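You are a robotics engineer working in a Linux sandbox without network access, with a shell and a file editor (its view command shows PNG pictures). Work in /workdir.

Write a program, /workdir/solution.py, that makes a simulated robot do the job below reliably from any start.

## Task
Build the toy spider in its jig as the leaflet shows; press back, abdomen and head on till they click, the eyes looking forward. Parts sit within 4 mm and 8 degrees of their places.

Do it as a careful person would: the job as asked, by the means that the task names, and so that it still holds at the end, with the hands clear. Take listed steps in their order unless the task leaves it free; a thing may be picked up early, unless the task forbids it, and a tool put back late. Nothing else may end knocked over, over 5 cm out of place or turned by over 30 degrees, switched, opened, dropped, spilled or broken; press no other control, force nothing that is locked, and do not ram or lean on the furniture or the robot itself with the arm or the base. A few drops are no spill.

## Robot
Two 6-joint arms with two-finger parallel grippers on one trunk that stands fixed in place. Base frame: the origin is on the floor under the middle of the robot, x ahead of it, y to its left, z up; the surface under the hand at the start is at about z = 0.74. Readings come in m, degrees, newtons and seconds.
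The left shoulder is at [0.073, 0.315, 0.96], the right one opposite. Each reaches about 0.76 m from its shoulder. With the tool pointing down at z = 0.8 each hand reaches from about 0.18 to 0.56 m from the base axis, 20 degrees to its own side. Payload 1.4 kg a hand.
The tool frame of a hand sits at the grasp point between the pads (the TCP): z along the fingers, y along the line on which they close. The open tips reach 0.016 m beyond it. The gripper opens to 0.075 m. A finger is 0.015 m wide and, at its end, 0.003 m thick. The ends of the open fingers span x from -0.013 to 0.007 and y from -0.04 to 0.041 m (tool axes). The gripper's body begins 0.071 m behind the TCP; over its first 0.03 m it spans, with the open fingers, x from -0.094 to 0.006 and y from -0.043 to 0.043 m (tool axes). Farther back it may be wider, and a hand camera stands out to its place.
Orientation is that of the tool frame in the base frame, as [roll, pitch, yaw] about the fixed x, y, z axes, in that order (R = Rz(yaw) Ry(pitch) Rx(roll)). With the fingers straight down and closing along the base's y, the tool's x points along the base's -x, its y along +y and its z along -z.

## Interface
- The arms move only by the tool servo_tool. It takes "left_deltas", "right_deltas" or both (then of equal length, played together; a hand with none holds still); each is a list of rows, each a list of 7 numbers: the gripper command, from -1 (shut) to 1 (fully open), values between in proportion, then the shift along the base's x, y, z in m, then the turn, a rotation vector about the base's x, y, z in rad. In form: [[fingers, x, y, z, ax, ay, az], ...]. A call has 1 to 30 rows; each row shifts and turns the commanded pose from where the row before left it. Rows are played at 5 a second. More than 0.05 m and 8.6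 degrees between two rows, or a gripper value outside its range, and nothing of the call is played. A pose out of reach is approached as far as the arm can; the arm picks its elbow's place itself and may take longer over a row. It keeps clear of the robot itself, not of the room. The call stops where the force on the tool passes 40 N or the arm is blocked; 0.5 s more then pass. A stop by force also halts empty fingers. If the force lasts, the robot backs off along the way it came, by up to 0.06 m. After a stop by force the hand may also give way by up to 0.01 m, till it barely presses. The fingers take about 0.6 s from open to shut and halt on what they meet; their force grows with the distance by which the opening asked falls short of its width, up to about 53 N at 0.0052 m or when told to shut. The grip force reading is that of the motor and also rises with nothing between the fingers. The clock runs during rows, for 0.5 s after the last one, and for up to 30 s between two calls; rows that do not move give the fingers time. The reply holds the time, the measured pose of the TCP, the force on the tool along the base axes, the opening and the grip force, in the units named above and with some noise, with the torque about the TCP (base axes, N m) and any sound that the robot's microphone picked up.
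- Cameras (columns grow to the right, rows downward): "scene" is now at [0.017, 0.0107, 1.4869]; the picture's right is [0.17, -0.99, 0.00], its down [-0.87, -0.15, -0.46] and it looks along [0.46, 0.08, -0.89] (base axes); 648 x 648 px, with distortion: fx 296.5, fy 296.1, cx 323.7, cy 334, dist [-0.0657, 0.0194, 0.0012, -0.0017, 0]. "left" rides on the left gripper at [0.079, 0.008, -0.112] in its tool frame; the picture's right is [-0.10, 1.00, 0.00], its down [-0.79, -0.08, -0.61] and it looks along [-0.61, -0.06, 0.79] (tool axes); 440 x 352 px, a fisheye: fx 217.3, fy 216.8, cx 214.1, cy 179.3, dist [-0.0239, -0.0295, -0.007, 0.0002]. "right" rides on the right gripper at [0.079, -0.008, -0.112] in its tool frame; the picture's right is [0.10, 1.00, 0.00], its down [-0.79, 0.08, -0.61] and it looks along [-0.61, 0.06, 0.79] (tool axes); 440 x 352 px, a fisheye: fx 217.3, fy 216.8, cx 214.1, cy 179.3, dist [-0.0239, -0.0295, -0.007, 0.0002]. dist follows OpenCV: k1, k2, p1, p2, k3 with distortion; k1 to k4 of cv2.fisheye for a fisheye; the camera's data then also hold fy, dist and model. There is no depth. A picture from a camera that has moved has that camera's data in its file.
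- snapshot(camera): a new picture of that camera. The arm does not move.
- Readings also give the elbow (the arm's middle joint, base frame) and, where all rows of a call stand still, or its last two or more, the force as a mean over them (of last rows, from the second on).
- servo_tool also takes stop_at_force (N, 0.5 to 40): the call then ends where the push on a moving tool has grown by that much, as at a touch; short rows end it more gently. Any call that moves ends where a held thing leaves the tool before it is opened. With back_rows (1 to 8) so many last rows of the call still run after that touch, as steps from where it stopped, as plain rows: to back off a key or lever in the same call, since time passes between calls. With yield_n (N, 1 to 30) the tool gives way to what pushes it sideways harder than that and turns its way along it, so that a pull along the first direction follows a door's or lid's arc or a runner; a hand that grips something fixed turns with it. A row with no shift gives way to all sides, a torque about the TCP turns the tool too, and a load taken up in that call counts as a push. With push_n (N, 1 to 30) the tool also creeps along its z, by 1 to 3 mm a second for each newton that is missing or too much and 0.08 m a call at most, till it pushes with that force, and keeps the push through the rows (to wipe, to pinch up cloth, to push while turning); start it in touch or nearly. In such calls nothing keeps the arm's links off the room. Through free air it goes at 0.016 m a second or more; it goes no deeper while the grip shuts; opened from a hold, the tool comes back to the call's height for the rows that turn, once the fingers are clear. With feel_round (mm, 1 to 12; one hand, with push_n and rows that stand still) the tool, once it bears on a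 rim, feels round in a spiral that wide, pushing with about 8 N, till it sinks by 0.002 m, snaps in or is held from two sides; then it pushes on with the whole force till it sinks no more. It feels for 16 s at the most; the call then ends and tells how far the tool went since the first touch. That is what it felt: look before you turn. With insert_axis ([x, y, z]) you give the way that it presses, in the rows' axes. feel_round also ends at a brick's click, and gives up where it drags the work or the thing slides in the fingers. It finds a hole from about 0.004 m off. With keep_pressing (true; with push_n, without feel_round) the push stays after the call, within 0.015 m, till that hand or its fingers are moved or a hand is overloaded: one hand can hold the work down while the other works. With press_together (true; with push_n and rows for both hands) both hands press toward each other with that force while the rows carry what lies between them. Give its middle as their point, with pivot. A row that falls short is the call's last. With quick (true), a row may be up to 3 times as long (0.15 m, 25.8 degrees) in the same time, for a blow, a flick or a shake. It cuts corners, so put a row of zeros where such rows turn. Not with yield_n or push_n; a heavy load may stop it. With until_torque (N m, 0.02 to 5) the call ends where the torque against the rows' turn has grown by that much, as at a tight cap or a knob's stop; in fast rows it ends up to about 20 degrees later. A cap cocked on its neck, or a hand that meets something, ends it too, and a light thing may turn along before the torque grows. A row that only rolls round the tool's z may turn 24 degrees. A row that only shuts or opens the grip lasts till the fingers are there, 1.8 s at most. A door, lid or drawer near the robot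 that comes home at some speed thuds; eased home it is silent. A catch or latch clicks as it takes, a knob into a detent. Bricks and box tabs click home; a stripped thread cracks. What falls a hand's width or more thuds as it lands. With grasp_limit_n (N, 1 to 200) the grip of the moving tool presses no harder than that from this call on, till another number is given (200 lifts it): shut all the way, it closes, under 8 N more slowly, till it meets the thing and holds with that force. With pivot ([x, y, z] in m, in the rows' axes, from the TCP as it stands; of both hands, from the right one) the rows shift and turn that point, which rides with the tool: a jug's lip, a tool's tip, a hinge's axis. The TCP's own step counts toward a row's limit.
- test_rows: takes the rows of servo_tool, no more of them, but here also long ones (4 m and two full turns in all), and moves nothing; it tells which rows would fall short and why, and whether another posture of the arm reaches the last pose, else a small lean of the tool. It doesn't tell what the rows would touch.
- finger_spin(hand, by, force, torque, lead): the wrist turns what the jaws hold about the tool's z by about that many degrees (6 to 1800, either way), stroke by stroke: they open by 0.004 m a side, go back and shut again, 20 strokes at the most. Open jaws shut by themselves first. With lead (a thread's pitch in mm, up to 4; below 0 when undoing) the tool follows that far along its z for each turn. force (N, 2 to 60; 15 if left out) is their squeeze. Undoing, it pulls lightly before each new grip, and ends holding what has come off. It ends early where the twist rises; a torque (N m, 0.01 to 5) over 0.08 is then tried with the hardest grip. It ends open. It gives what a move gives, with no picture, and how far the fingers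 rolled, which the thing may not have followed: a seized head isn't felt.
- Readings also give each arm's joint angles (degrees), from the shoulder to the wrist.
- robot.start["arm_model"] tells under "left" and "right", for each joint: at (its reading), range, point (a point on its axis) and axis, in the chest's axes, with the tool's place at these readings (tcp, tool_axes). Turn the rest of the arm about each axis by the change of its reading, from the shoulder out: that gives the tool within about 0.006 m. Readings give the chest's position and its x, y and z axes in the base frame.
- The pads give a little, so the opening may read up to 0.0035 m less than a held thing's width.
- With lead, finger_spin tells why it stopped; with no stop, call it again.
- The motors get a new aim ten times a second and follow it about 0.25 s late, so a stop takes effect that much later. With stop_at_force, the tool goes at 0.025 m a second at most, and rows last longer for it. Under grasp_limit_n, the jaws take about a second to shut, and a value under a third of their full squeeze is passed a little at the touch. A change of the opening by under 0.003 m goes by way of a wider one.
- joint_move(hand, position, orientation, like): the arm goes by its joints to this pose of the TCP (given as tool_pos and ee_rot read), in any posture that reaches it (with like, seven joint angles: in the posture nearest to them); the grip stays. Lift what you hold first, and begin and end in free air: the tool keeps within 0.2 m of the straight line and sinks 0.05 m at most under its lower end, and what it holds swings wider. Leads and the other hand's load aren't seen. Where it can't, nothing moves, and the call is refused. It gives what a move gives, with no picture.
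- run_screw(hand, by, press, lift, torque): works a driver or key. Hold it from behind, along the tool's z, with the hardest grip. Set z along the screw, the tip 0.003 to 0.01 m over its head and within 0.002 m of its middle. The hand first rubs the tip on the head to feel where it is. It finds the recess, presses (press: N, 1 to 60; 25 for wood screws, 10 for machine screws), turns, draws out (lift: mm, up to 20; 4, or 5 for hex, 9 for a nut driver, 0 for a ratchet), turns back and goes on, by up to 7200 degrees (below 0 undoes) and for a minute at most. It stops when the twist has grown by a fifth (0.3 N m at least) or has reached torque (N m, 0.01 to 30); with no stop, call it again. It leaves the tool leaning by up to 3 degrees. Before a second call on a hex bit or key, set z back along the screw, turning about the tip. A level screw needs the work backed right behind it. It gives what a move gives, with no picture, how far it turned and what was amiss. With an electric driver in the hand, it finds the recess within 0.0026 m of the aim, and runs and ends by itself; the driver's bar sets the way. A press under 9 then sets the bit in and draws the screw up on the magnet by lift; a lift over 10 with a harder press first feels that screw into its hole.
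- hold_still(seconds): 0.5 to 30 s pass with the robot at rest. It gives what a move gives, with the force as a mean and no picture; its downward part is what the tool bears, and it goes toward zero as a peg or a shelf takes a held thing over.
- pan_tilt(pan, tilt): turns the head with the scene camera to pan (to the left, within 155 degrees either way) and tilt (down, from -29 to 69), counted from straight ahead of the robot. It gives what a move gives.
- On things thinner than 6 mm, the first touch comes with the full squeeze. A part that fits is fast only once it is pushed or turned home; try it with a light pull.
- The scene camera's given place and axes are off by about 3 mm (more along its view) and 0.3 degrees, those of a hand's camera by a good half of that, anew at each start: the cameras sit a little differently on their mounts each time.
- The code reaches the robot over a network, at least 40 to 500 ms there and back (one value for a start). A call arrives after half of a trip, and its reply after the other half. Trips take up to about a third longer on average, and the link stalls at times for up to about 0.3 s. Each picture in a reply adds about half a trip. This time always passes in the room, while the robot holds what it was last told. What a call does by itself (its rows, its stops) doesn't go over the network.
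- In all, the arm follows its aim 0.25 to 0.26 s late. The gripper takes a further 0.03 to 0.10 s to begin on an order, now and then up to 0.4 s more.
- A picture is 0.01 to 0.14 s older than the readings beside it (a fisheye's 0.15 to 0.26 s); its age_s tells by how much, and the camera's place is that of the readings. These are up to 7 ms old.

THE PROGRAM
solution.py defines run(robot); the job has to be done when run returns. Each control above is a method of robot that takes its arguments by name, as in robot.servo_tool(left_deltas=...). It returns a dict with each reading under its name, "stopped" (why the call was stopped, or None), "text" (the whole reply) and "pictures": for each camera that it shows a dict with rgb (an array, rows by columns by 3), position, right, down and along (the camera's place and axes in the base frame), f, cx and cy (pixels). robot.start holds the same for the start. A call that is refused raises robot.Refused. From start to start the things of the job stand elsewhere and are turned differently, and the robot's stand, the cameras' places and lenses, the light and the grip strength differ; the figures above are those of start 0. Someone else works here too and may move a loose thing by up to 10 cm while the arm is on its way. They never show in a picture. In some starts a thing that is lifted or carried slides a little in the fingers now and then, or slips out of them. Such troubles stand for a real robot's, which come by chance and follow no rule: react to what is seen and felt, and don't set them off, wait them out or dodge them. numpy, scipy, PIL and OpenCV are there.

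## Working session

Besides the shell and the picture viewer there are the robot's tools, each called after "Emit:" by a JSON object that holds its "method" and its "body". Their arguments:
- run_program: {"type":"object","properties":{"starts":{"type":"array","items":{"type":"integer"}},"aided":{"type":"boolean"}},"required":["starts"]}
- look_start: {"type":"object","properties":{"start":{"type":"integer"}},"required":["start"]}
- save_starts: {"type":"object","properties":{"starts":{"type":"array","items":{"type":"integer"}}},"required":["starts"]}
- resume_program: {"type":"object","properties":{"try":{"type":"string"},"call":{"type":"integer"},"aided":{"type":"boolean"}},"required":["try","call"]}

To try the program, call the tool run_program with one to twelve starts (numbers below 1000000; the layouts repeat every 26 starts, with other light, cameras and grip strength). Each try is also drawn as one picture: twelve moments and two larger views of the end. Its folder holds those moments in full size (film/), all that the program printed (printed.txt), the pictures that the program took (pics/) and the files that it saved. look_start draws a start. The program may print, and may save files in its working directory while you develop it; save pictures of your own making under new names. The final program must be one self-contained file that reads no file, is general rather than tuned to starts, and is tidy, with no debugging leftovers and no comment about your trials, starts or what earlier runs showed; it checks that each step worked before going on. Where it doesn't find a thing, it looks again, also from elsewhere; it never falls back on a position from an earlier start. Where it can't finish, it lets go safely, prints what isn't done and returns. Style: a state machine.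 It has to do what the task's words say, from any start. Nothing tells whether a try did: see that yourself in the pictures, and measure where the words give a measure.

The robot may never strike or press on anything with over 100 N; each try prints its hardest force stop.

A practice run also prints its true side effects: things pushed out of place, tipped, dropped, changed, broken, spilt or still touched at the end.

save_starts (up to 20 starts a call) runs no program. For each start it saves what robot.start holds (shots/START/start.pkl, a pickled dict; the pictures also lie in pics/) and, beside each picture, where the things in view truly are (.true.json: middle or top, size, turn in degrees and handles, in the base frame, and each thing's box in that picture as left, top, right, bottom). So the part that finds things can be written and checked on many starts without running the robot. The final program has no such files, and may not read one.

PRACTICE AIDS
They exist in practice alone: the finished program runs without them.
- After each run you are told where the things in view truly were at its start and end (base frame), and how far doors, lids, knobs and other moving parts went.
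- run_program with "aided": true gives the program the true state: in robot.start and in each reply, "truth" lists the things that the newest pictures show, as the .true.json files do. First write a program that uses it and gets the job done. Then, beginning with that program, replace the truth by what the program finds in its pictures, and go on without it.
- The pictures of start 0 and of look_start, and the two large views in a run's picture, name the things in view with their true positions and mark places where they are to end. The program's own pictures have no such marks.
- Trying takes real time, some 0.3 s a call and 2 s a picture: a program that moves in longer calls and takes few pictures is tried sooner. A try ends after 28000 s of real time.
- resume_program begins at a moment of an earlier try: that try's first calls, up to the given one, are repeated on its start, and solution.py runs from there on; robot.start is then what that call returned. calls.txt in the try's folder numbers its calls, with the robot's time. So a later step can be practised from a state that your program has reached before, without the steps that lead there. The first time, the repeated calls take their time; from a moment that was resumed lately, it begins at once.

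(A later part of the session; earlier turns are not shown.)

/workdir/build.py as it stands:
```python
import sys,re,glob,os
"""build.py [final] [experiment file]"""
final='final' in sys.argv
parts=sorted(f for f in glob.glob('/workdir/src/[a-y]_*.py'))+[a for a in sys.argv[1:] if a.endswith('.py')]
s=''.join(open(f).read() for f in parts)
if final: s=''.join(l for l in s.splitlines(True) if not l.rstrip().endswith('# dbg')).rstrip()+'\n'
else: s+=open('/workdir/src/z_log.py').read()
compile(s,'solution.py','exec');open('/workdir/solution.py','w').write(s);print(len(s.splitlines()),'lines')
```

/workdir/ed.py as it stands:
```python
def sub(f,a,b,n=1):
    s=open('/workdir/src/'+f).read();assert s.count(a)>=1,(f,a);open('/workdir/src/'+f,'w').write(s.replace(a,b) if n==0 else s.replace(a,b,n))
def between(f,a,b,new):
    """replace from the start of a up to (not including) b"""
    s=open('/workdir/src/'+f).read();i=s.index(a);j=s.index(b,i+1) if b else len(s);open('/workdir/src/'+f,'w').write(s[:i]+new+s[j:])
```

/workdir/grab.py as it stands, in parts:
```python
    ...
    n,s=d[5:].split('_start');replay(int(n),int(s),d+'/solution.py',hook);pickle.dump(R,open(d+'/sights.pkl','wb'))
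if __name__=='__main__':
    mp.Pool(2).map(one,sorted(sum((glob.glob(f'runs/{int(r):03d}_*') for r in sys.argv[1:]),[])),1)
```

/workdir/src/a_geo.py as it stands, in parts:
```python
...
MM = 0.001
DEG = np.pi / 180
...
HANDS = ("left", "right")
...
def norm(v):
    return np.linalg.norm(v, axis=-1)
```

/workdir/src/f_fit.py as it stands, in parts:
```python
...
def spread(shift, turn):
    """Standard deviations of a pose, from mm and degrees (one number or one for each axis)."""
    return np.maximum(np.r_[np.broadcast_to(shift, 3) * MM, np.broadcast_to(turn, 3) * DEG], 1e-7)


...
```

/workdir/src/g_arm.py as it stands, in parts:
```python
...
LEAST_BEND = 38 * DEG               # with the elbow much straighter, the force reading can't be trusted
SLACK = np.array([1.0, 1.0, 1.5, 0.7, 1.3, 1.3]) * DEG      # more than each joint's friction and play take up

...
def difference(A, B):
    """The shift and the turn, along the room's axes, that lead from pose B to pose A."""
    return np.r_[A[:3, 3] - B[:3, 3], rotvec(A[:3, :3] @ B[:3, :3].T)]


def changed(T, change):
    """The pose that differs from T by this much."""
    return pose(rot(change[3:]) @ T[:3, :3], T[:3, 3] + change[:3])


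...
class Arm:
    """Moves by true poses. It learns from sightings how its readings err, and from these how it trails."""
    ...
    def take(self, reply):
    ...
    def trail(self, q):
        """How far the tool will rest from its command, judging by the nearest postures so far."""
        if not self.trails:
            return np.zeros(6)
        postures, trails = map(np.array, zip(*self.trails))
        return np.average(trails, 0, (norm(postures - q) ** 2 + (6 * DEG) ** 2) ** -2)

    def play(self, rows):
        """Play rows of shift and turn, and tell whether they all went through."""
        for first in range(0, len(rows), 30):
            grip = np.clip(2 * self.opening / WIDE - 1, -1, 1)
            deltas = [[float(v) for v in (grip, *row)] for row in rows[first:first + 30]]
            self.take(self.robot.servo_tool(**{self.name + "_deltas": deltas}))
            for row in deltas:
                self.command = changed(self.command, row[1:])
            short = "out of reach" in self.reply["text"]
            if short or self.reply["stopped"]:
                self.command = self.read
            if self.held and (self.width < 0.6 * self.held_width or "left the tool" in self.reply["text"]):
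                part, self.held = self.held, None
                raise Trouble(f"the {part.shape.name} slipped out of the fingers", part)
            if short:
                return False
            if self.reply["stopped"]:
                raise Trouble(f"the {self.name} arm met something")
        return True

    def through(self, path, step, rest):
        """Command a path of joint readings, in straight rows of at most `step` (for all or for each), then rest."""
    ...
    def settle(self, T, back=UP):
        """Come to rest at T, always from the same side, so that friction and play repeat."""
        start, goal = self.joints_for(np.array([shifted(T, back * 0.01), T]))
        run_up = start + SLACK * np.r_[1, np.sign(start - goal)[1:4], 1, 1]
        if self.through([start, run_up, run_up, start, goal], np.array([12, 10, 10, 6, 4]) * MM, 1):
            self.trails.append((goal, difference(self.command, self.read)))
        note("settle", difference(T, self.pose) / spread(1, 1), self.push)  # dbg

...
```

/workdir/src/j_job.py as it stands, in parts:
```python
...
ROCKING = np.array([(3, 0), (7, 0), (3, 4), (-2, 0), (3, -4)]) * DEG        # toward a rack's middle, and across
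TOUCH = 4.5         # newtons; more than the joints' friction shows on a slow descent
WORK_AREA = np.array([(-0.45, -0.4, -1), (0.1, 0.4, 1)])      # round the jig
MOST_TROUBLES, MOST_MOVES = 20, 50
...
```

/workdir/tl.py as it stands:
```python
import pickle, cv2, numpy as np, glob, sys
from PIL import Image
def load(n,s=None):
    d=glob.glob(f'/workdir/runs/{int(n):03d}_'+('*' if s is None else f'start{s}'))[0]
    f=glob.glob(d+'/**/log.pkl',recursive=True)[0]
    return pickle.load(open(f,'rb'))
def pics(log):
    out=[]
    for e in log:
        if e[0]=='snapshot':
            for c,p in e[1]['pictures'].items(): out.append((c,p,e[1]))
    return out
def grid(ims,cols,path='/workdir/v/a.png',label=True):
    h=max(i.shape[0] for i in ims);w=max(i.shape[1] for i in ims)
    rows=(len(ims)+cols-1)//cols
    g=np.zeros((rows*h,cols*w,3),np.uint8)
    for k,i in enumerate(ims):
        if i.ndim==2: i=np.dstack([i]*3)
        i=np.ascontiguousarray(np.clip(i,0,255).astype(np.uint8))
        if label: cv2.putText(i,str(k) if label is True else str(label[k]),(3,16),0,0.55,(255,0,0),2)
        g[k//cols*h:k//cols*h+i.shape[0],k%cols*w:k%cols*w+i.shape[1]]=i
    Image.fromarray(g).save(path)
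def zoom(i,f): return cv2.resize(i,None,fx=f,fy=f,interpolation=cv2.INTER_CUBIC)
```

View /workdir/runs/026_start161/film.png

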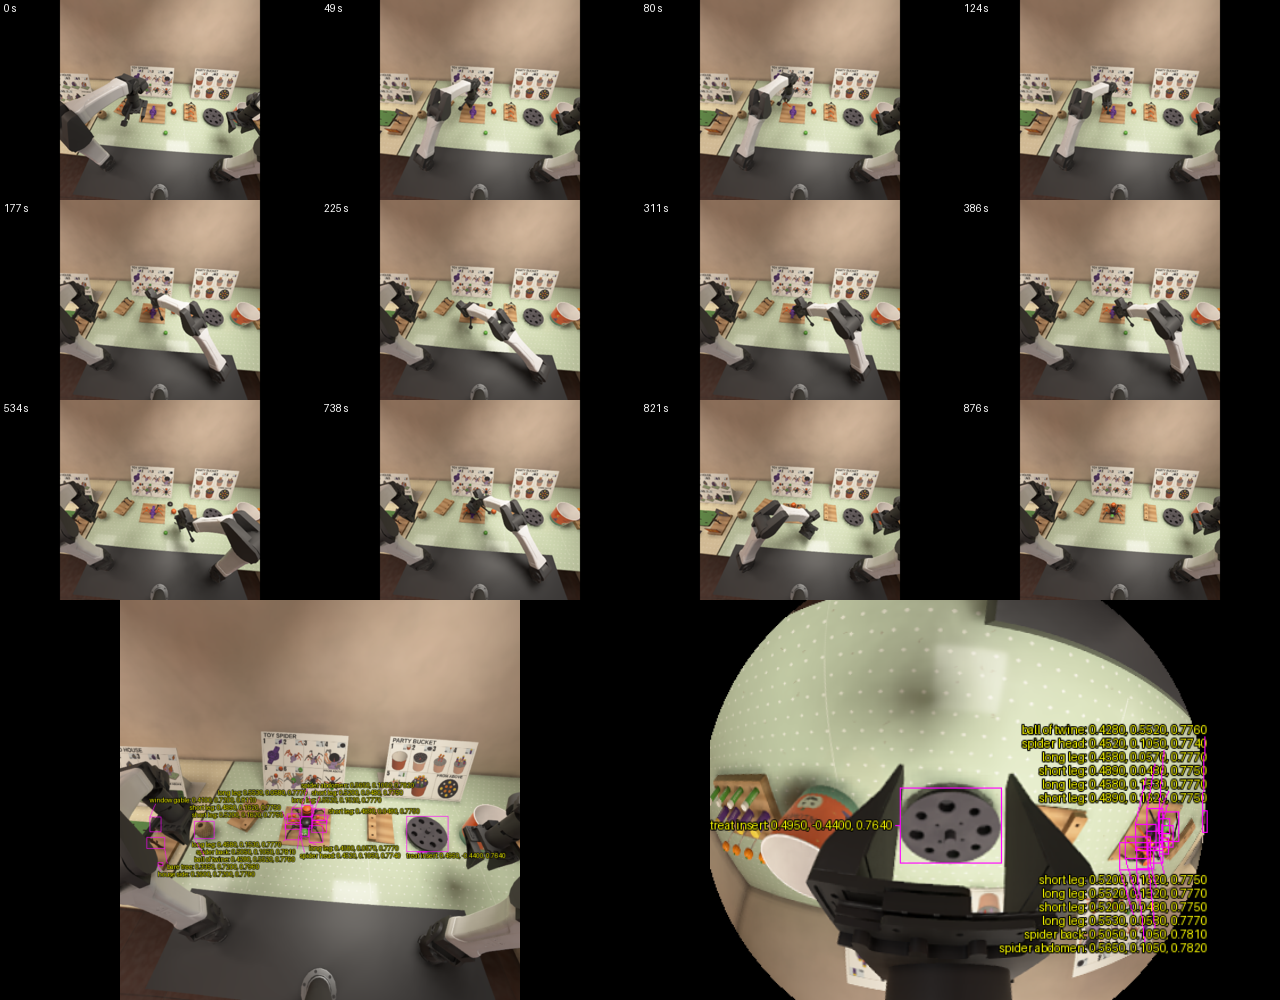

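```bash
cd /workdir && sed -n "242,392p" runs/026_start161/notes.txt | grep "settle\|PECK" | cut -c1-60 | awk '{printf "%s | ", $0; if (NR%2==0) print ""}'; cat > t24.py <<'E'
from dev import *
import re
np.set_printoptions(precision=1,suppress=True,linewidth=200)
L=load(26,161)
for i in list(range(158,252,1)):
    k,r=L[i][0],L[i][1]
    if i in (160,161,175,200,229,232,233): print(i,k, r['text'][:700].replace('\n',' / '))
E
python3 t24.py | cut -c1-620
```

```text
c150 p44 settle [-1.   0.1  1.2  0.2 -0.  -0.3] 1.10 | c152 p45 settle [ 0.   0.3 -1.   0.2 -0.   0.1] 1.00 | 
c160 p47 settle [-0.5 -0.3 -0.4  0.1 -0.  -0.1] 1.70 | c162 p48 settle [ 0.8  1.5 -0.7  0.  -0.1  0.2] 2.10 | 
c163 p48 settle [-0.7 -0.1  1.   0.1  0.1  0. ] 1.40 | c164 p48 settle [-0.8 -0.3  0.5  0.   0.1  0.1] 0.90 | 
c165 p48 PECK 0 8.87 9.72 | c168 p49 settle [-0.4 -0.8  0.5 -0.   0.1 -0.1] 2.00 | 
c170 p50 settle [ 1.  -0.9 -0.8 -0.   0.   0. ] 1.80 | c171 p50 settle [ 0.1  0.3 -1.2 -0.  -0.3 -0.1] 2.30 | 
c172 p50 PECK 1 9.43 7.35 | c175 p51 settle [ 0.1  0.2  0.2  0.  -0.1  0. ] 0.30 | 
c177 p52 settle [ 0.3 -0.2 -1.1  0.1  0.1  0.1] 1.50 | c178 p52 PECK 2 9.15 4.82 | 
c181 p53 settle [ 0.2  0.7 -1.6  0.1  0.1  0.1] 2.30 | c183 p54 PECK 3 9.73 5.46 | 
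c186 p55 settle [ 0.4  0.3 -0.6  0.3 -0.5  0. ] 1.80 | c188 p56 PECK 4 10.61 4.42 | 
c192 p57 settle [ 1.   0.9 -0.6  0.2  0.   0.2] 0.90 | c194 p58 settle [ 1.9 -0.  -1.3  0.1  0.   0.1] 1.90 | 
c195 p58 settle [ 0.3  0.3 -0.8  0.2 -0.   0.1] 1.80 | c196 p58 PECK 5 9.67 5.62 | 
c199 p59 settle [ 1.5  0.3 -1.1 -0.   0.   0.1] 2.10 | c201 p60 settle [ 1.5  0.6 -0.5  0.2 -0.2  0.1] 2.00 | 
c202 p60 settle [ 2.5  1.1 -0.5  0.2  0.   0.1] 1.50 | c203 p60 settle [ 2.2  0.8  0.4  0.3 -0.1 -0. ] 1.40 | 
c204 p60 PECK 6 9.75 3.17 | c208 p61 settle [ 1.8  0.3 -1.   0.3 -0.   0.1] 1.70 | 
c210 p62 settle [ 1.4  0.4 -0.8  0.3 -0.1  0.1] 2.70 | c211 p62 settle [ 1.7  0.9 -1.1  0.2 -0.   0.1] 1.60 | 
c212 p62 settle [ 1.3  1.1 -0.6  0.2 -0.   0.2] 1.10 | c213 p62 PECK 7 9.69 5.03 | 
c216 p63 settle [ 2.5  0.7 -0.4  0.2 -0.   0. ] 1.20 | c218 p64 settle [ 2.2  0.7 -0.4  0.4 -0.2  0.1] 2.10 | 
c219 p64 settle [ 1.6  1.1  0.8  0.4 -0.2  0.1] 1.80 | c220 p64 settle [ 1.8  1.6  0.9  0.2 -0.2  0.1] 1.20 | 
c221 p64 PECK 8 9.26 5.67 | c224 p65 settle [ 1.7  1.7  1.   0.1 -0.4 -0. ] 0.80 | 
160 servo_tool t: 299.2 / left_tool_pos: [0.2759, 0.461, 0.9605] / left_ee_rot: [-178.1, 2.0, -179.7] / left_force: [-0.8, -0.4, 0.2] / left_moment: [0.0, -0.01, 0.02] / left_width: 0.0212 / left_grasp_force: 0.1 / left_joint angles: [-33.3, 6.8, 0.0, 101.5, 71.0, 87.3, -33.0] / left_elbow: [0.103, 0.3281, 1.2221] / right_tool_pos: [0.4404, 0.0458, 0.8166] / right_ee_rot: [-176.6, 37.3, -137.0] / right_force: [-0.5, 1.3, 1.7] / right_moment: [-0.06, 0.04, -0.04] / right_width: 0.005 / right_grasp_force: 51.0 / right_joint angles: [43.4, 39.4, 0.0, 95.4, 8.0, 93.7, 0.4] / right_elbow: [0.196, -0.171, 1.164] / righ
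161 snapshot taken
175 servo_tool t: 331.1 / left_tool_pos: [0.2759, 0.4609, 0.9605] / left_ee_rot: [-178.1, 2.0, -179.7] / left_force: [0.1, 0.1, -0.6] / left_moment: [0.0, 0.01, 0.04] / left_width: 0.0212 / left_grasp_force: 0.0 / left_joint angles: [-33.3, 6.8, 0.0, 101.5, 71.1, 87.3, -33.0] / left_elbow: [0.103, 0.3281, 1.2221] / right_tool_pos: [0.4407, 0.0456, 0.8133] / right_ee_rot: [-178.9, 38.4, -136.0] / right_force: [-5.6, -3.8, 0.3] / right_moment: [0.02, -0.07, -0.06] / right_width: 0.005 / right_grasp_force: 50.8 / right_joint angles: [42.3, 39.1, 0.0, 97.2, 5.2, 90.0, -1.3] / right_elbow: [0.198, -0.1741, 1.165] / ri
200 snapshot taken
229 servo_tool t: 439.7 / left_tool_pos: [0.2759, 0.4608, 0.9605] / left_ee_rot: [-178.0, 2.0, -179.8] / left_force: [0.8, -0.4, -0.4] / left_mean force: [0.45, -0.16, 0.01] / left_moment: [0.04, -0.01, -0.04] / left_width: 0.0212 / left_grasp_force: 0.0 / left_joint angles: [-33.3, 6.8, 0.0, 101.5, 71.1, 87.3, -33.1] / left_elbow: [0.103, 0.3281, 1.2221] / right_tool_pos: [0.4417, 0.0463, 0.8074] / right_ee_rot: [-178.7, 39.5, -136.1] / right_force: [-1.8, -0.7, 5.0] / right_mean force: [-2.79, -2.19, 5.72] / right_moment: [0.04, -0.01, -0.01] / right_width: 0.005 / right_grasp_force: 50.8 / right_joint angles: 
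232 servo_tool t: 444.8 / left_tool_pos: [0.2759, 0.4608, 0.9605] / left_ee_rot: [-178.0, 2.0, -179.8] / left_force: [-0.9, 1.0, 0.7] / left_moment: [0.04, 0.02, 0.05] / left_width: 0.0212 / left_grasp_force: 0.1 / left_joint angles: [-33.3, 6.8, 0.0, 101.5, 71.1, 87.3, -33.1] / left_elbow: [0.103, 0.3281, 1.2221] / right_tool_pos: [0.4345, 0.0443, 0.8137] / right_ee_rot: [-178.8, 38.0, -136.3] / right_force: [-0.2, 0.8, 1.9] / right_moment: [0.0, 0.04, 0.0] / right_width: 0.005 / right_grasp_force: 50.8 / right_joint angles: [42.9, 38.3, 0.0, 98.5, 5.2, 90.7, -0.7] / right_elbow: [0.1938, -0.1752, 1.1671] / righ
233 snapshot taken
```

```bash
cd /workdir && grep -n "trails\|arm'" src/z_log.py | head; cat > t25.py <<'E'
from dev import *
import re
np.set_printoptions(precision=2,suppress=True,linewidth=200)
import tl
def trails(run,s):
    L=load(run,s);cs=[int(l.split()[0][1:]) for l in open(f'runs/{run:03d}_start{s}/notes.txt') if ' settle ' in l]
    import types
    arms={n:Arm(types.SimpleNamespace(start=L[0][1]),n) for n in HANDS};out={n:[] for n in HANDS}
    for i,e in enumerate(L):
        if e[0]!='servo_tool': continue
        r=e[1];kw=e[2];n='left' if 'left_deltas' in kw else 'right';a=arms[n];a.take(r)
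        for row in kw[n+'_deltas']: a.command=changed(a.command,row[1:])
        if 'out of reach' in r['text'] or r['stopped']: a.command=a.read;continue
        if i in cs: out[n].append((a.joints,difference(a.command,a.read),i))
    return list(out.values())
if __name__=='__main__':
    print([type(x) for x in load(26,161)[3]])
    T={}
    for d in sorted(glob.glob('runs/026_*')+glob.glob('runs/023_*')+['runs/025_start7']):
        k=int(d[5:8]),int(d.split('start')[1]);T[k]=trails(*k)
    pickle.dump(T,open('trails.pkl','wb'))
    for q,t,i in T[26,161][1][::4]: print(i,t/spread(1,1))
E
python3 t25.py
```

```text
86:        if arm: r['arm'] = {k: (I(v) if k == 'held' else v.copy() if isinstance(v, np.ndarray) else v) for k, v in vars(arm[0]).items() if k in ('name', 'error', 'doubt', 'sighted_at', 'held', 'in_hand', 'mount', 'pose', 'joints', 'width', 'read')}
[<class 'str'>, <class 'dict'>, <class 'dict'>]
12 [ 0.24 -0.6  -1.54 -0.02  0.25  0.25]
97 [ 0.4   1.59 -1.39  0.04  0.07  0.16]
114 [ 0.95  0.6  -1.96 -0.03  0.39  0.16]
136 [ 1.57  0.83 -2.04  0.16  0.06  0.32]
160 [ 0.08  0.09 -1.94  0.08  0.14  0.16]
168 [-0.35  0.2  -1.16  0.11  0.15  0.17]
177 [ 0.59  0.48 -2.96  0.21  0.09  0.37]
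194 [ 2.31  0.85 -3.43  0.29  0.04  0.43]
202 [ 3.31  2.   -2.84  0.39  0.01  0.44]
211 [ 3.05  1.95 -3.55  0.49 -0.05  0.43]
219 [ 3.27  2.33 -1.8   0.77 -0.24  0.5 ]
227 [ 4.1   2.62 -0.61  0.8  -0.41  0.49]
236 [ 5.65  2.65 -1.44  0.68 -0.35  0.48]
244 [ 5.75  3.84 -3.62  0.73 -0.39  0.71]
251 [ 5.88  3.84 -5.33  0.79 -0.5   0.66]
261 [ 6.61  3.99 -6.    0.45 -0.6   0.5 ]
270 [ 7.6   3.38 -5.12  0.7  -0.89  0.51]
371 [ 7.23  4.01 -7.12  0.34 -0.94  0.54]
```

```bash
cd /workdir && cat > t26.py <<'E'
import pickle,numpy as np
T=pickle.load(open('trails.pkl','rb'));DEG=np.pi/180
def ev(decay,w0,pw):
    E={}
    for k,arms in T.items():
        for a in arms:
            for j in range(1,len(a)):
                P=np.array([x[0] for x in a[:j]]);R=np.array([x[1] for x in a[:j]])
                w=(np.linalg.norm(P-a[j][0],axis=1)**2+(w0*DEG)**2)**-pw*decay**np.arange(j)[::-1]
                e=(a[j][1]-np.average(R,0,w))[:3]*1000
                E.setdefault('long' if k in((26,161),(25,7)) else 'near' if np.linalg.norm(P[-1]-a[j][0])<8*DEG else 'far',[]).append(np.linalg.norm(e*(1,1,.4)))
    return ' '.join(f'{k} {np.sqrt(np.mean(np.square(v))):.2f}/{np.percentile(v,99):.1f}' for k,v in sorted(E.items()))
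for d in (1,.95,.9,.8,.7,.6):
    for w0,pw in ((6,2),(15,2),(30,2)): print(d,w0,pw,ev(d,w0,pw))
E
python3 t26.py
```

```text
1 6 2 far 1.55/3.9 long 3.06/10.9 near 0.99/2.3
1 15 2 far 1.53/3.9 long 3.44/15.9 near 0.99/2.2
1 30 2 far 1.50/3.7 long 4.21/16.7 near 1.10/2.6
0.95 6 2 far 1.48/3.7 long 2.80/10.9 near 0.99/2.3
0.95 15 2 far 1.43/3.5 long 3.06/14.3 near 0.97/2.2
0.95 30 2 far 1.39/3.1 long 3.56/16.3 near 1.00/2.2
0.9 6 2 far 1.40/3.3 long 2.76/10.4 near 0.99/2.3
0.9 15 2 far 1.35/3.0 long 2.99/14.3 near 0.97/2.2
0.9 30 2 far 1.30/2.9 long 3.33/18.0 near 0.96/2.2
0.8 6 2 far 1.28/2.7 long 2.89/12.5 near 0.99/2.3
0.8 15 2 far 1.23/2.6 long 3.08/13.6 near 0.98/2.3
0.8 30 2 far 1.20/2.4 long 3.24/16.2 near 0.95/2.2
0.7 6 2 far 1.20/2.4 long 2.96/11.9 near 0.99/2.3
0.7 15 2 far 1.18/2.4 long 3.10/12.7 near 0.98/2.3
0.7 30 2 far 1.15/2.3 long 3.19/14.0 near 0.96/2.2
0.6 6 2 far 1.16/2.4 long 2.94/11.4 near 1.00/2.4
0.6 15 2 far 1.15/2.3 long 3.08/12.0 near 0.99/2.3
0.6 30 2 far 1.12/2.3 long 3.13/12.5 near 0.97/2.3
```

```bash
cd /workdir && sed -i "s/a.command=a.read;continue/a.command=a.read;out[n].append((None,None,i));continue/; s/^    for q,t,i in T\[26,161\].*//" t25.py && python3 t25.py && cat > t26.py <<'E'
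import pickle,numpy as np
T=pickle.load(open('trails.pkl','rb'));DEG=np.pi/180
def ev(g,reset):
    E={}
    for k,arms in T.items():
        for a in arms:
            m=np.zeros(6);last=None;r=False
            for q,t,i in a:
                if q is None:
                    m=m*(1-reset);r=True;continue
                e=(t-m)[:3]*1000;m=m+g*(t-m)
                E.setdefault('first' if last is None else 'after' if r else 'long' if k in((26,161),(25,7)) else 'near' if np.linalg.norm(last-q)<8*DEG else 'far',[]).append(np.linalg.norm(e*(1,1,.4)));last=q;r=False
    return ' '.join(f'{k} {np.sqrt(np.mean(np.square(v))):.2f}/{np.percentile(v,99):.1f} ({len(v)})' for k,v in sorted(E.items()))
for g in (.2,.3,.4,.5,.6,.8):
    for r in (0,1): print(g,r,ev(g,r))
E
python3 t26.py; grep -n "trail" src/*.py
```

```text
[<class 'str'>, <class 'dict'>, <class 'dict'>]
0.2 0 after 9.91/18.4 (7) far 1.17/2.4 (627) first 1.30/2.0 (50) long 3.59/19.4 (394) near 1.06/2.4 (680)
0.2 1 after 5.03/9.3 (7) far 1.15/2.3 (627) first 1.30/2.0 (50) long 3.41/19.4 (394) near 1.06/2.4 (680)
0.3 0 after 9.10/16.3 (7) far 1.10/2.3 (627) first 1.30/2.0 (50) long 3.30/15.8 (394) near 0.98/2.2 (680)
0.3 1 after 5.03/9.3 (7) far 1.09/2.2 (627) first 1.30/2.0 (50) long 3.22/15.8 (394) near 0.98/2.2 (680)
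0.4 0 after 7.84/13.5 (7) far 1.08/2.3 (627) first 1.30/2.0 (50) long 3.15/13.7 (394) near 0.95/2.2 (680)
0.4 1 after 5.03/9.3 (7) far 1.07/2.2 (627) first 1.30/2.0 (50) long 3.12/13.7 (394) near 0.95/2.2 (680)
0.5 0 after 6.65/11.0 (7) far 1.07/2.2 (627) first 1.30/2.0 (50) long 3.05/12.3 (394) near 0.94/2.3 (680)
0.5 1 after 5.03/9.3 (7) far 1.07/2.2 (627) first 1.30/2.0 (50) long 3.04/12.3 (394) near 0.94/2.3 (680)
0.6 0 after 5.79/9.3 (7) far 1.08/2.3 (627) first 1.30/2.0 (50) long 2.99/11.5 (394) near 0.95/2.3 (680)
0.6 1 after 5.03/9.3 (7) far 1.08/2.3 (627) first 1.30/2.0 (50) long 2.99/11.5 (394) near 0.95/2.3 (680)
0.8 0 after 5.14/8.5 (7) far 1.12/2.3 (627) first 1.30/2.0 (50) long 2.93/9.8 (394) near 1.00/2.4 (680)
0.8 1 after 5.03/9.3 (7) far 1.12/2.3 (627) first 1.30/2.0 (50) long 2.93/9.8 (394) near 1.00/2.4 (680)
src/g_arm.py:50:    """Moves by true poses. It learns from sightings how its readings err, and from these how it trails."""
src/g_arm.py:56:        self.trails = []                        # joint angles, and how far the tool came to rest from its command there
src/g_arm.py:108:    def trail(self, q):
src/g_arm.py:110:        if not self.trails:
src/g_arm.py:112:        postures, trails = map(np.array, zip(*self.trails))
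src/g_arm.py:113:        return np.average(trails, 0, (norm(postures - q) ** 2 + (6 * DEG) ** 2) ** -2)
src/g_arm.py:139:            goal = changed(self.kin.forward(q)[0], self.trail(q))
src/g_arm.py:202:            self.trails.append((goal, difference(self.command, self.read)))
```

```bash
cd /workdir && grep -h " settle " runs/02[236]_start*/notes.txt | awk '{print $NF}' | sort -n | awk '{a[NR]=$1} END{print NR, a[1], a[int(NR*.5)], a[int(NR*.99)], a[NR-5], a[NR-2], a[NR-1], a[NR]}'
python3 - <<'E'
from ed import *
sub('g_arm.py','''        self.trails = []                        # joint angles, and how far the tool came to rest from its command there
''','''        self.trail = np.zeros(6)                # how far the tool has lately come to rest from its command
''')
sub('g_arm.py','''    def trail(self, q):
        """How far the tool will rest from its command, judging by the nearest postures so far."""
        if not self.trails:
            return np.zeros(6)
        postures, trails = map(np.array, zip(*self.trails))
        return np.average(trails, 0, (norm(postures - q) ** 2 + (6 * DEG) ** 2) ** -2)

''','')
sub('g_arm.py','self.trail(q))','self.trail)')
sub('g_arm.py','''            if short or self.reply["stopped"]:
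                self.command = self.read
''','''            if short or self.reply["stopped"]:
                self.command, self.trail = self.read, np.zeros(6)
''')
sub('g_arm.py','''        if self.through([start, run_up, run_up, start, goal], np.array([12, 10, 10, 6, 4]) * MM, 1):
            self.trails.append((goal, difference(self.command, self.read)))
''','''        reached = self.through([start, run_up, run_up, start, goal], np.array([12, 10, 10, 6, 4]) * MM, 1)
        if reached and self.push < TOUCH:
            self.trail += 0.45 * (difference(self.command, self.read) - self.trail)
''')
sub('j_job.py','''TOUCH = 4.5         # newtons; more than the joints' friction shows on a slow descent
''','')
sub('g_arm.py','''SLACK = np.array(''','''TOUCH = 4.5                         # newtons; more than the joints' friction shows on a slow descent
SLACK = np.array(''')
E
grep -n "trail" src/*.py
for r in 023 026; do for d in runs/${r}_start*; do echo -n "${d##*start}: "; awk '/=====/{if(n)printf "%s%s ", c, n; n=0; c=substr($4,1,1)} /PECK/{n=$4+1} /PRESS [0-9]/{n=$4+1} END{print c n}' $d/notes.txt; done; done
```

```text
2120 -1.50 1.50 2.80 3.20 3.30 3.30 3.50
src/g_arm.py:51:    """Moves by true poses. It learns from sightings how its readings err, and from these how it trails."""
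src/g_arm.py:57:        self.trail = np.zeros(6)                # how far the tool has lately come to rest from its command
src/g_arm.py:119:                self.command, self.trail = self.read, np.zeros(6)
src/g_arm.py:133:            goal = changed(self.kin.forward(q)[0], self.trail)
src/g_arm.py:197:            self.trail += 0.45 * (difference(self.command, self.read) - self.trail)
134: s1 s1 s1 s1 l1 l1 l1 l1 b1 a0
138: s1 s1 s1 s1 l1 l1 l1 l1 b1 a1 h1
140: s1 s1 s1 s1 l1 l1 l1 l1 b1 a1 h1
145: s1 s1 s1 s1 l1 l1 l1 l1 b1 a1 h1
146: s1 s1 s1 s2 l1 l1 l1 l1 b1 a1 h1
147: s1 s1 s1 s1 l1 l2 l1 l1 b1 a1 h1
148: s1 s1 s1 s1 l1 l1 l1 l1 b1 a1 h1
149: s1 s1 s1 s1 l1 l1 l1 l1 b1 a1 h1
150: s3 s1 s1 s1 l1 l1 l1 l1 b1 a1 h1
151: s1 s1 s1 s1 l1 l1 l1 l1 b1 a1 h1
152: s1 s1 s1 s1 l1 l1 l1 l1 b1 a2 h1
153: s1 s1 s1 s1 l1 l1 l1 l1 b1 a1 h1
154: s1 s1 s1 s1 l1 l4 l1 l1 b1 a1 h1
155: s1 s1 s1 s1 l1 l1 l1 l1 b1 a2 h1
156: s1 s1 s1 s1 l1 l2 l1 l1 b1 a1 h1
157: s1 s1 s1 s1 l1 l1 l1 l1 b2 a1 h1
158: s1 s1 s1 s1 l1 l1 l1 l1 b1 a1 h1
159: s1 s1 s1 s1 l1 l1 l1 l1 b1 a1 h1
160: s1 s1 s1 s1 l1 l1 l1 l1 b1 a1 h1
161: s1 s1 s1 s2 l1 l11 l1 l1 l1 b1 a1 h1
162: s1 s1 s1 s1 l1 l1 l1 l1 b1 a1 h1
163: s1 s1 s1 s1 l1 l1 l1 l1 b1 a1 h1
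164: s1 s1 s1 s1 l1 l3 l1 l1 b1 a1 h1
165: s1 s1 s1 s1 l1 l1 l1 l1 b1 a1 h1
```

```bash
cd /workdir && for d in runs/02[236]_start* runs/016_start*; do awk -v d=${d##*/} '/=====/{if(on)print s; on=($0~/True/ && $(NF-1)<10); s=d" "$4" "$6" c"$8" lean"$NF":"} /PECK/{if(on)s=s" "$4"("int($5)")"} END{if(on)print s}' $d/notes.txt; done; cat show.py | head -20
```

```text
022_start104 long right c39 lean37.70: 0(5)
022_start105 long right c37 lean36.53: 0(4)
022_start109 long right c38 lean36.83: 0(4)
022_start110 long right c49 lean52.01: 0(4)
022_start111 long right c43 lean40.97: 0(6)
022_start113 long right c40 lean37.69: 0(3)
022_start116 long right c43 lean40.97: 0(4)
023_start138 long left c49 lean52.01: 0(6)
023_start140 long right c48 lean48.85: 0(5)
023_start147 long right c37 lean36.54: 0(12) 1(6)
023_start148 long right c40 lean37.70: 0(5)
023_start148 long left c44 lean40.97: 0(4)
023_start150 long right c40 lean37.69: 0(5)
023_start151 long left c43 lean39.10: 0(3)
026_start154 long right c43 lean39.09: 0(7) 1(7) 2(7) 3(4)
026_start156 long right c39 lean37.70: 0(8) 1(3)
026_start157 long right c37 lean36.54: 0(5)
026_start157 long left c42 lean39.10: 0(4)
026_start160 long right c38 lean36.83: 0(5)
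026_start161 long right c38 lean36.84: 0(8) 1(9) 2(9) 3(9) 4(10) 5(9) 6(9) 7(9) 8(9) 9(8) 10(9)
026_start162 long right c49 lean52.01: 0(4)
026_start163 long right c43 lean40.98: 0(4)
026_start164 long left c48 lean48.83: 0(5)
026_start165 long right c40 lean37.69: 0(5)
016_start1 long right c37 lean36.54: 0(6)
016_start10 long right c48 lean48.85: 0(5)
016_start17 long right c37 lean36.54: 0(10) 1(7) 2(4)
016_start18 long right c40 lean37.69: 0(5)
016_start18 long left c43 lean40.97: 0(9) 1(8)
016_start21 long left c43 lean40.98: 0(5)
016_start24 long right c42 lean39.09: 0(5)
016_start8 long left c45 lean43.27: 0(4)
"""show.py run start pic[,pic..] [zoom [w h [cx cy]]] [raw]"""
from tl import *
raw='raw' in sys.argv;a=[x for x in sys.argv if x!='raw']
n,s=int(a[1]),int(a[2]);idx=[int(x) for x in a[3].split(',')];f=float(a[4]) if len(a)>4 else 1.5
L=load(n,s);P=pics(L);TR=pickle.load(open(f'/workdir/runs/{n:03d}_start{s}/traces.pkl','rb'));ims=[]
for i in idx:
    rgb=P[i][1]['rgb'];im=zoom((255*(rgb/255.)**.75).astype(np.uint8),f)
    for uv,ok in ({t[1]:t[2:] for t in TR if t[0]==i%len(P)}.values() if not raw else []):
        for p,k in zip(uv,ok): cv2.circle(im,tuple(np.round((p+.5)*f-.5).astype(int)),int(f>2.5),(0,255,255) if k else (255,0,0),-1)
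    if len(a)>6:
        w,h=int(a[5]),int(a[6]);cx,cy=(int(a[7]),int(a[8])) if len(a)>8 else (214,140)
        im=im[max(0,int((cy-h/2)*f)):int((cy+h/2)*f),max(0,int((cx-w/2)*f)):int((cx+w/2)*f)]
    ims.append(im)
grid(ims,max(1,min(len(ims),int(1700//ims[0].shape[1]))),label=idx)
```

```bash
cd /workdir && sed -n "242,400p" runs/026_start161/notes.txt | grep -A3 "PECK" | grep "PECK\|load" | awk '{printf "%s | ", $0; if (NR%2==0) print ""}'; echo; awk '/=====/{on=($0~/True/ && $(NF-1)<10)} on' runs/026_start154/notes.txt | grep -A5 PECK | grep "PECK\|load\|home" ; python3 show.py 26 161 48,49,55 5 110 100 214 150
```

```text
c165 p48 PECK 0 8.87 9.72 | c166 p49 load [-0.4  1.4 10.7 -0.4  0.5 -0.2]  | 
c172 p50 PECK 1 9.43 7.35 | c173 p51 load [ 0.5  0.9 10.2 -0.2  0.4 -0.1]  | 
c178 p52 PECK 2 9.15 4.82 | c179 p53 load [-2.2  1.  10.2  0.1  0.7  0. ]  | 
c183 p54 PECK 3 9.73 5.46 | c184 p55 load [-1.6  0.2 10.3  0.2  0.9  0.1]  | 
c188 p56 PECK 4 10.61 4.42 | c196 p58 PECK 5 9.67 5.62 | 
c197 p59 load [-0.8 -0.6 10.  -0.2  0.2  0.1]  | c204 p60 PECK 6 9.75 3.17 | 
c213 p62 PECK 7 9.69 5.03 | c214 p63 load [ 1.9  0.6 10.   0.1  0.3 -0.3]  | 
c221 p64 PECK 8 9.26 5.67 | c222 p65 load [-2.  -1.6 10.2  0.1  1.1  0. ]  | 

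c162 p46 PECK 0 7.47 6.78
c163 p47 load [ 0.6  3.3  9.3 -1.5  1.7  0.6] 
c168 p48 PECK 1 7.21 5.87
c169 p49 load [ 0.9  2.8  8.8  1.1  1.5 -1.5] 
c176 p50 PECK 2 7.38 6.84
c177 p51 load [ 0.4  3.   9.   0.6  1.5 -1.3] 
c182 p52 PECK 3 4.54 1.76
c183 p52 home 0.75 4.28
c184 p53 load [0.7 0.5 1.7 0.3 0.6 0.7] 
```

View /workdir/v/a.png

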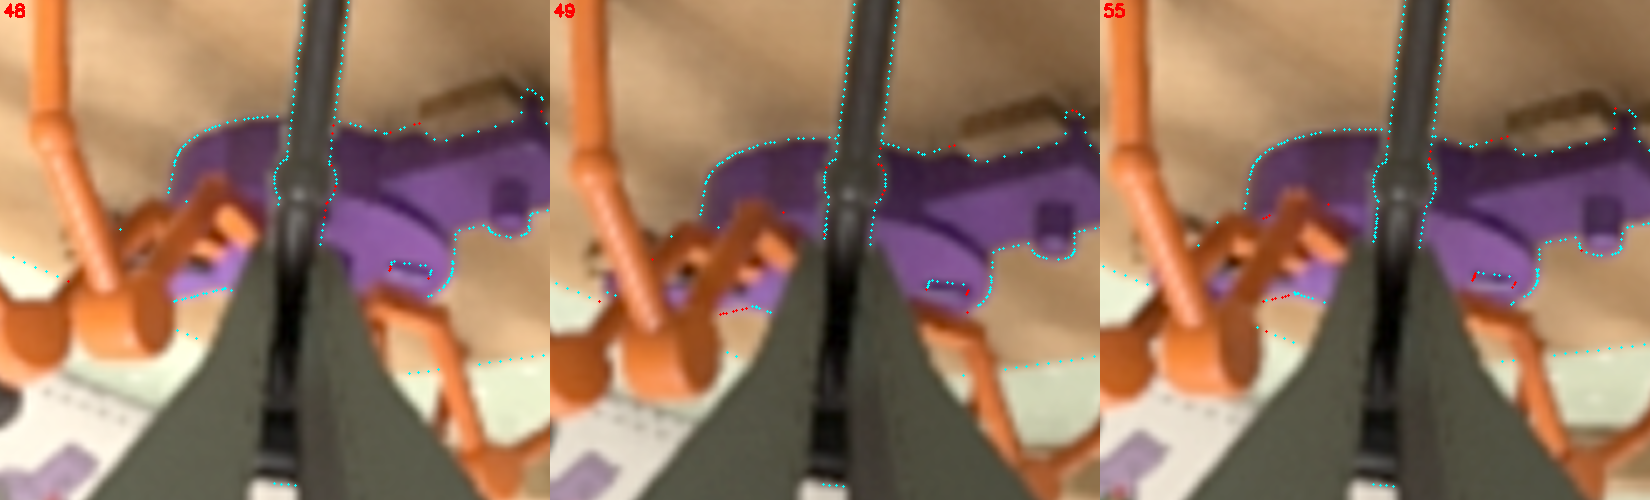

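```bash
cd /workdir && python3 build.py
```

```text
2048 lines
```

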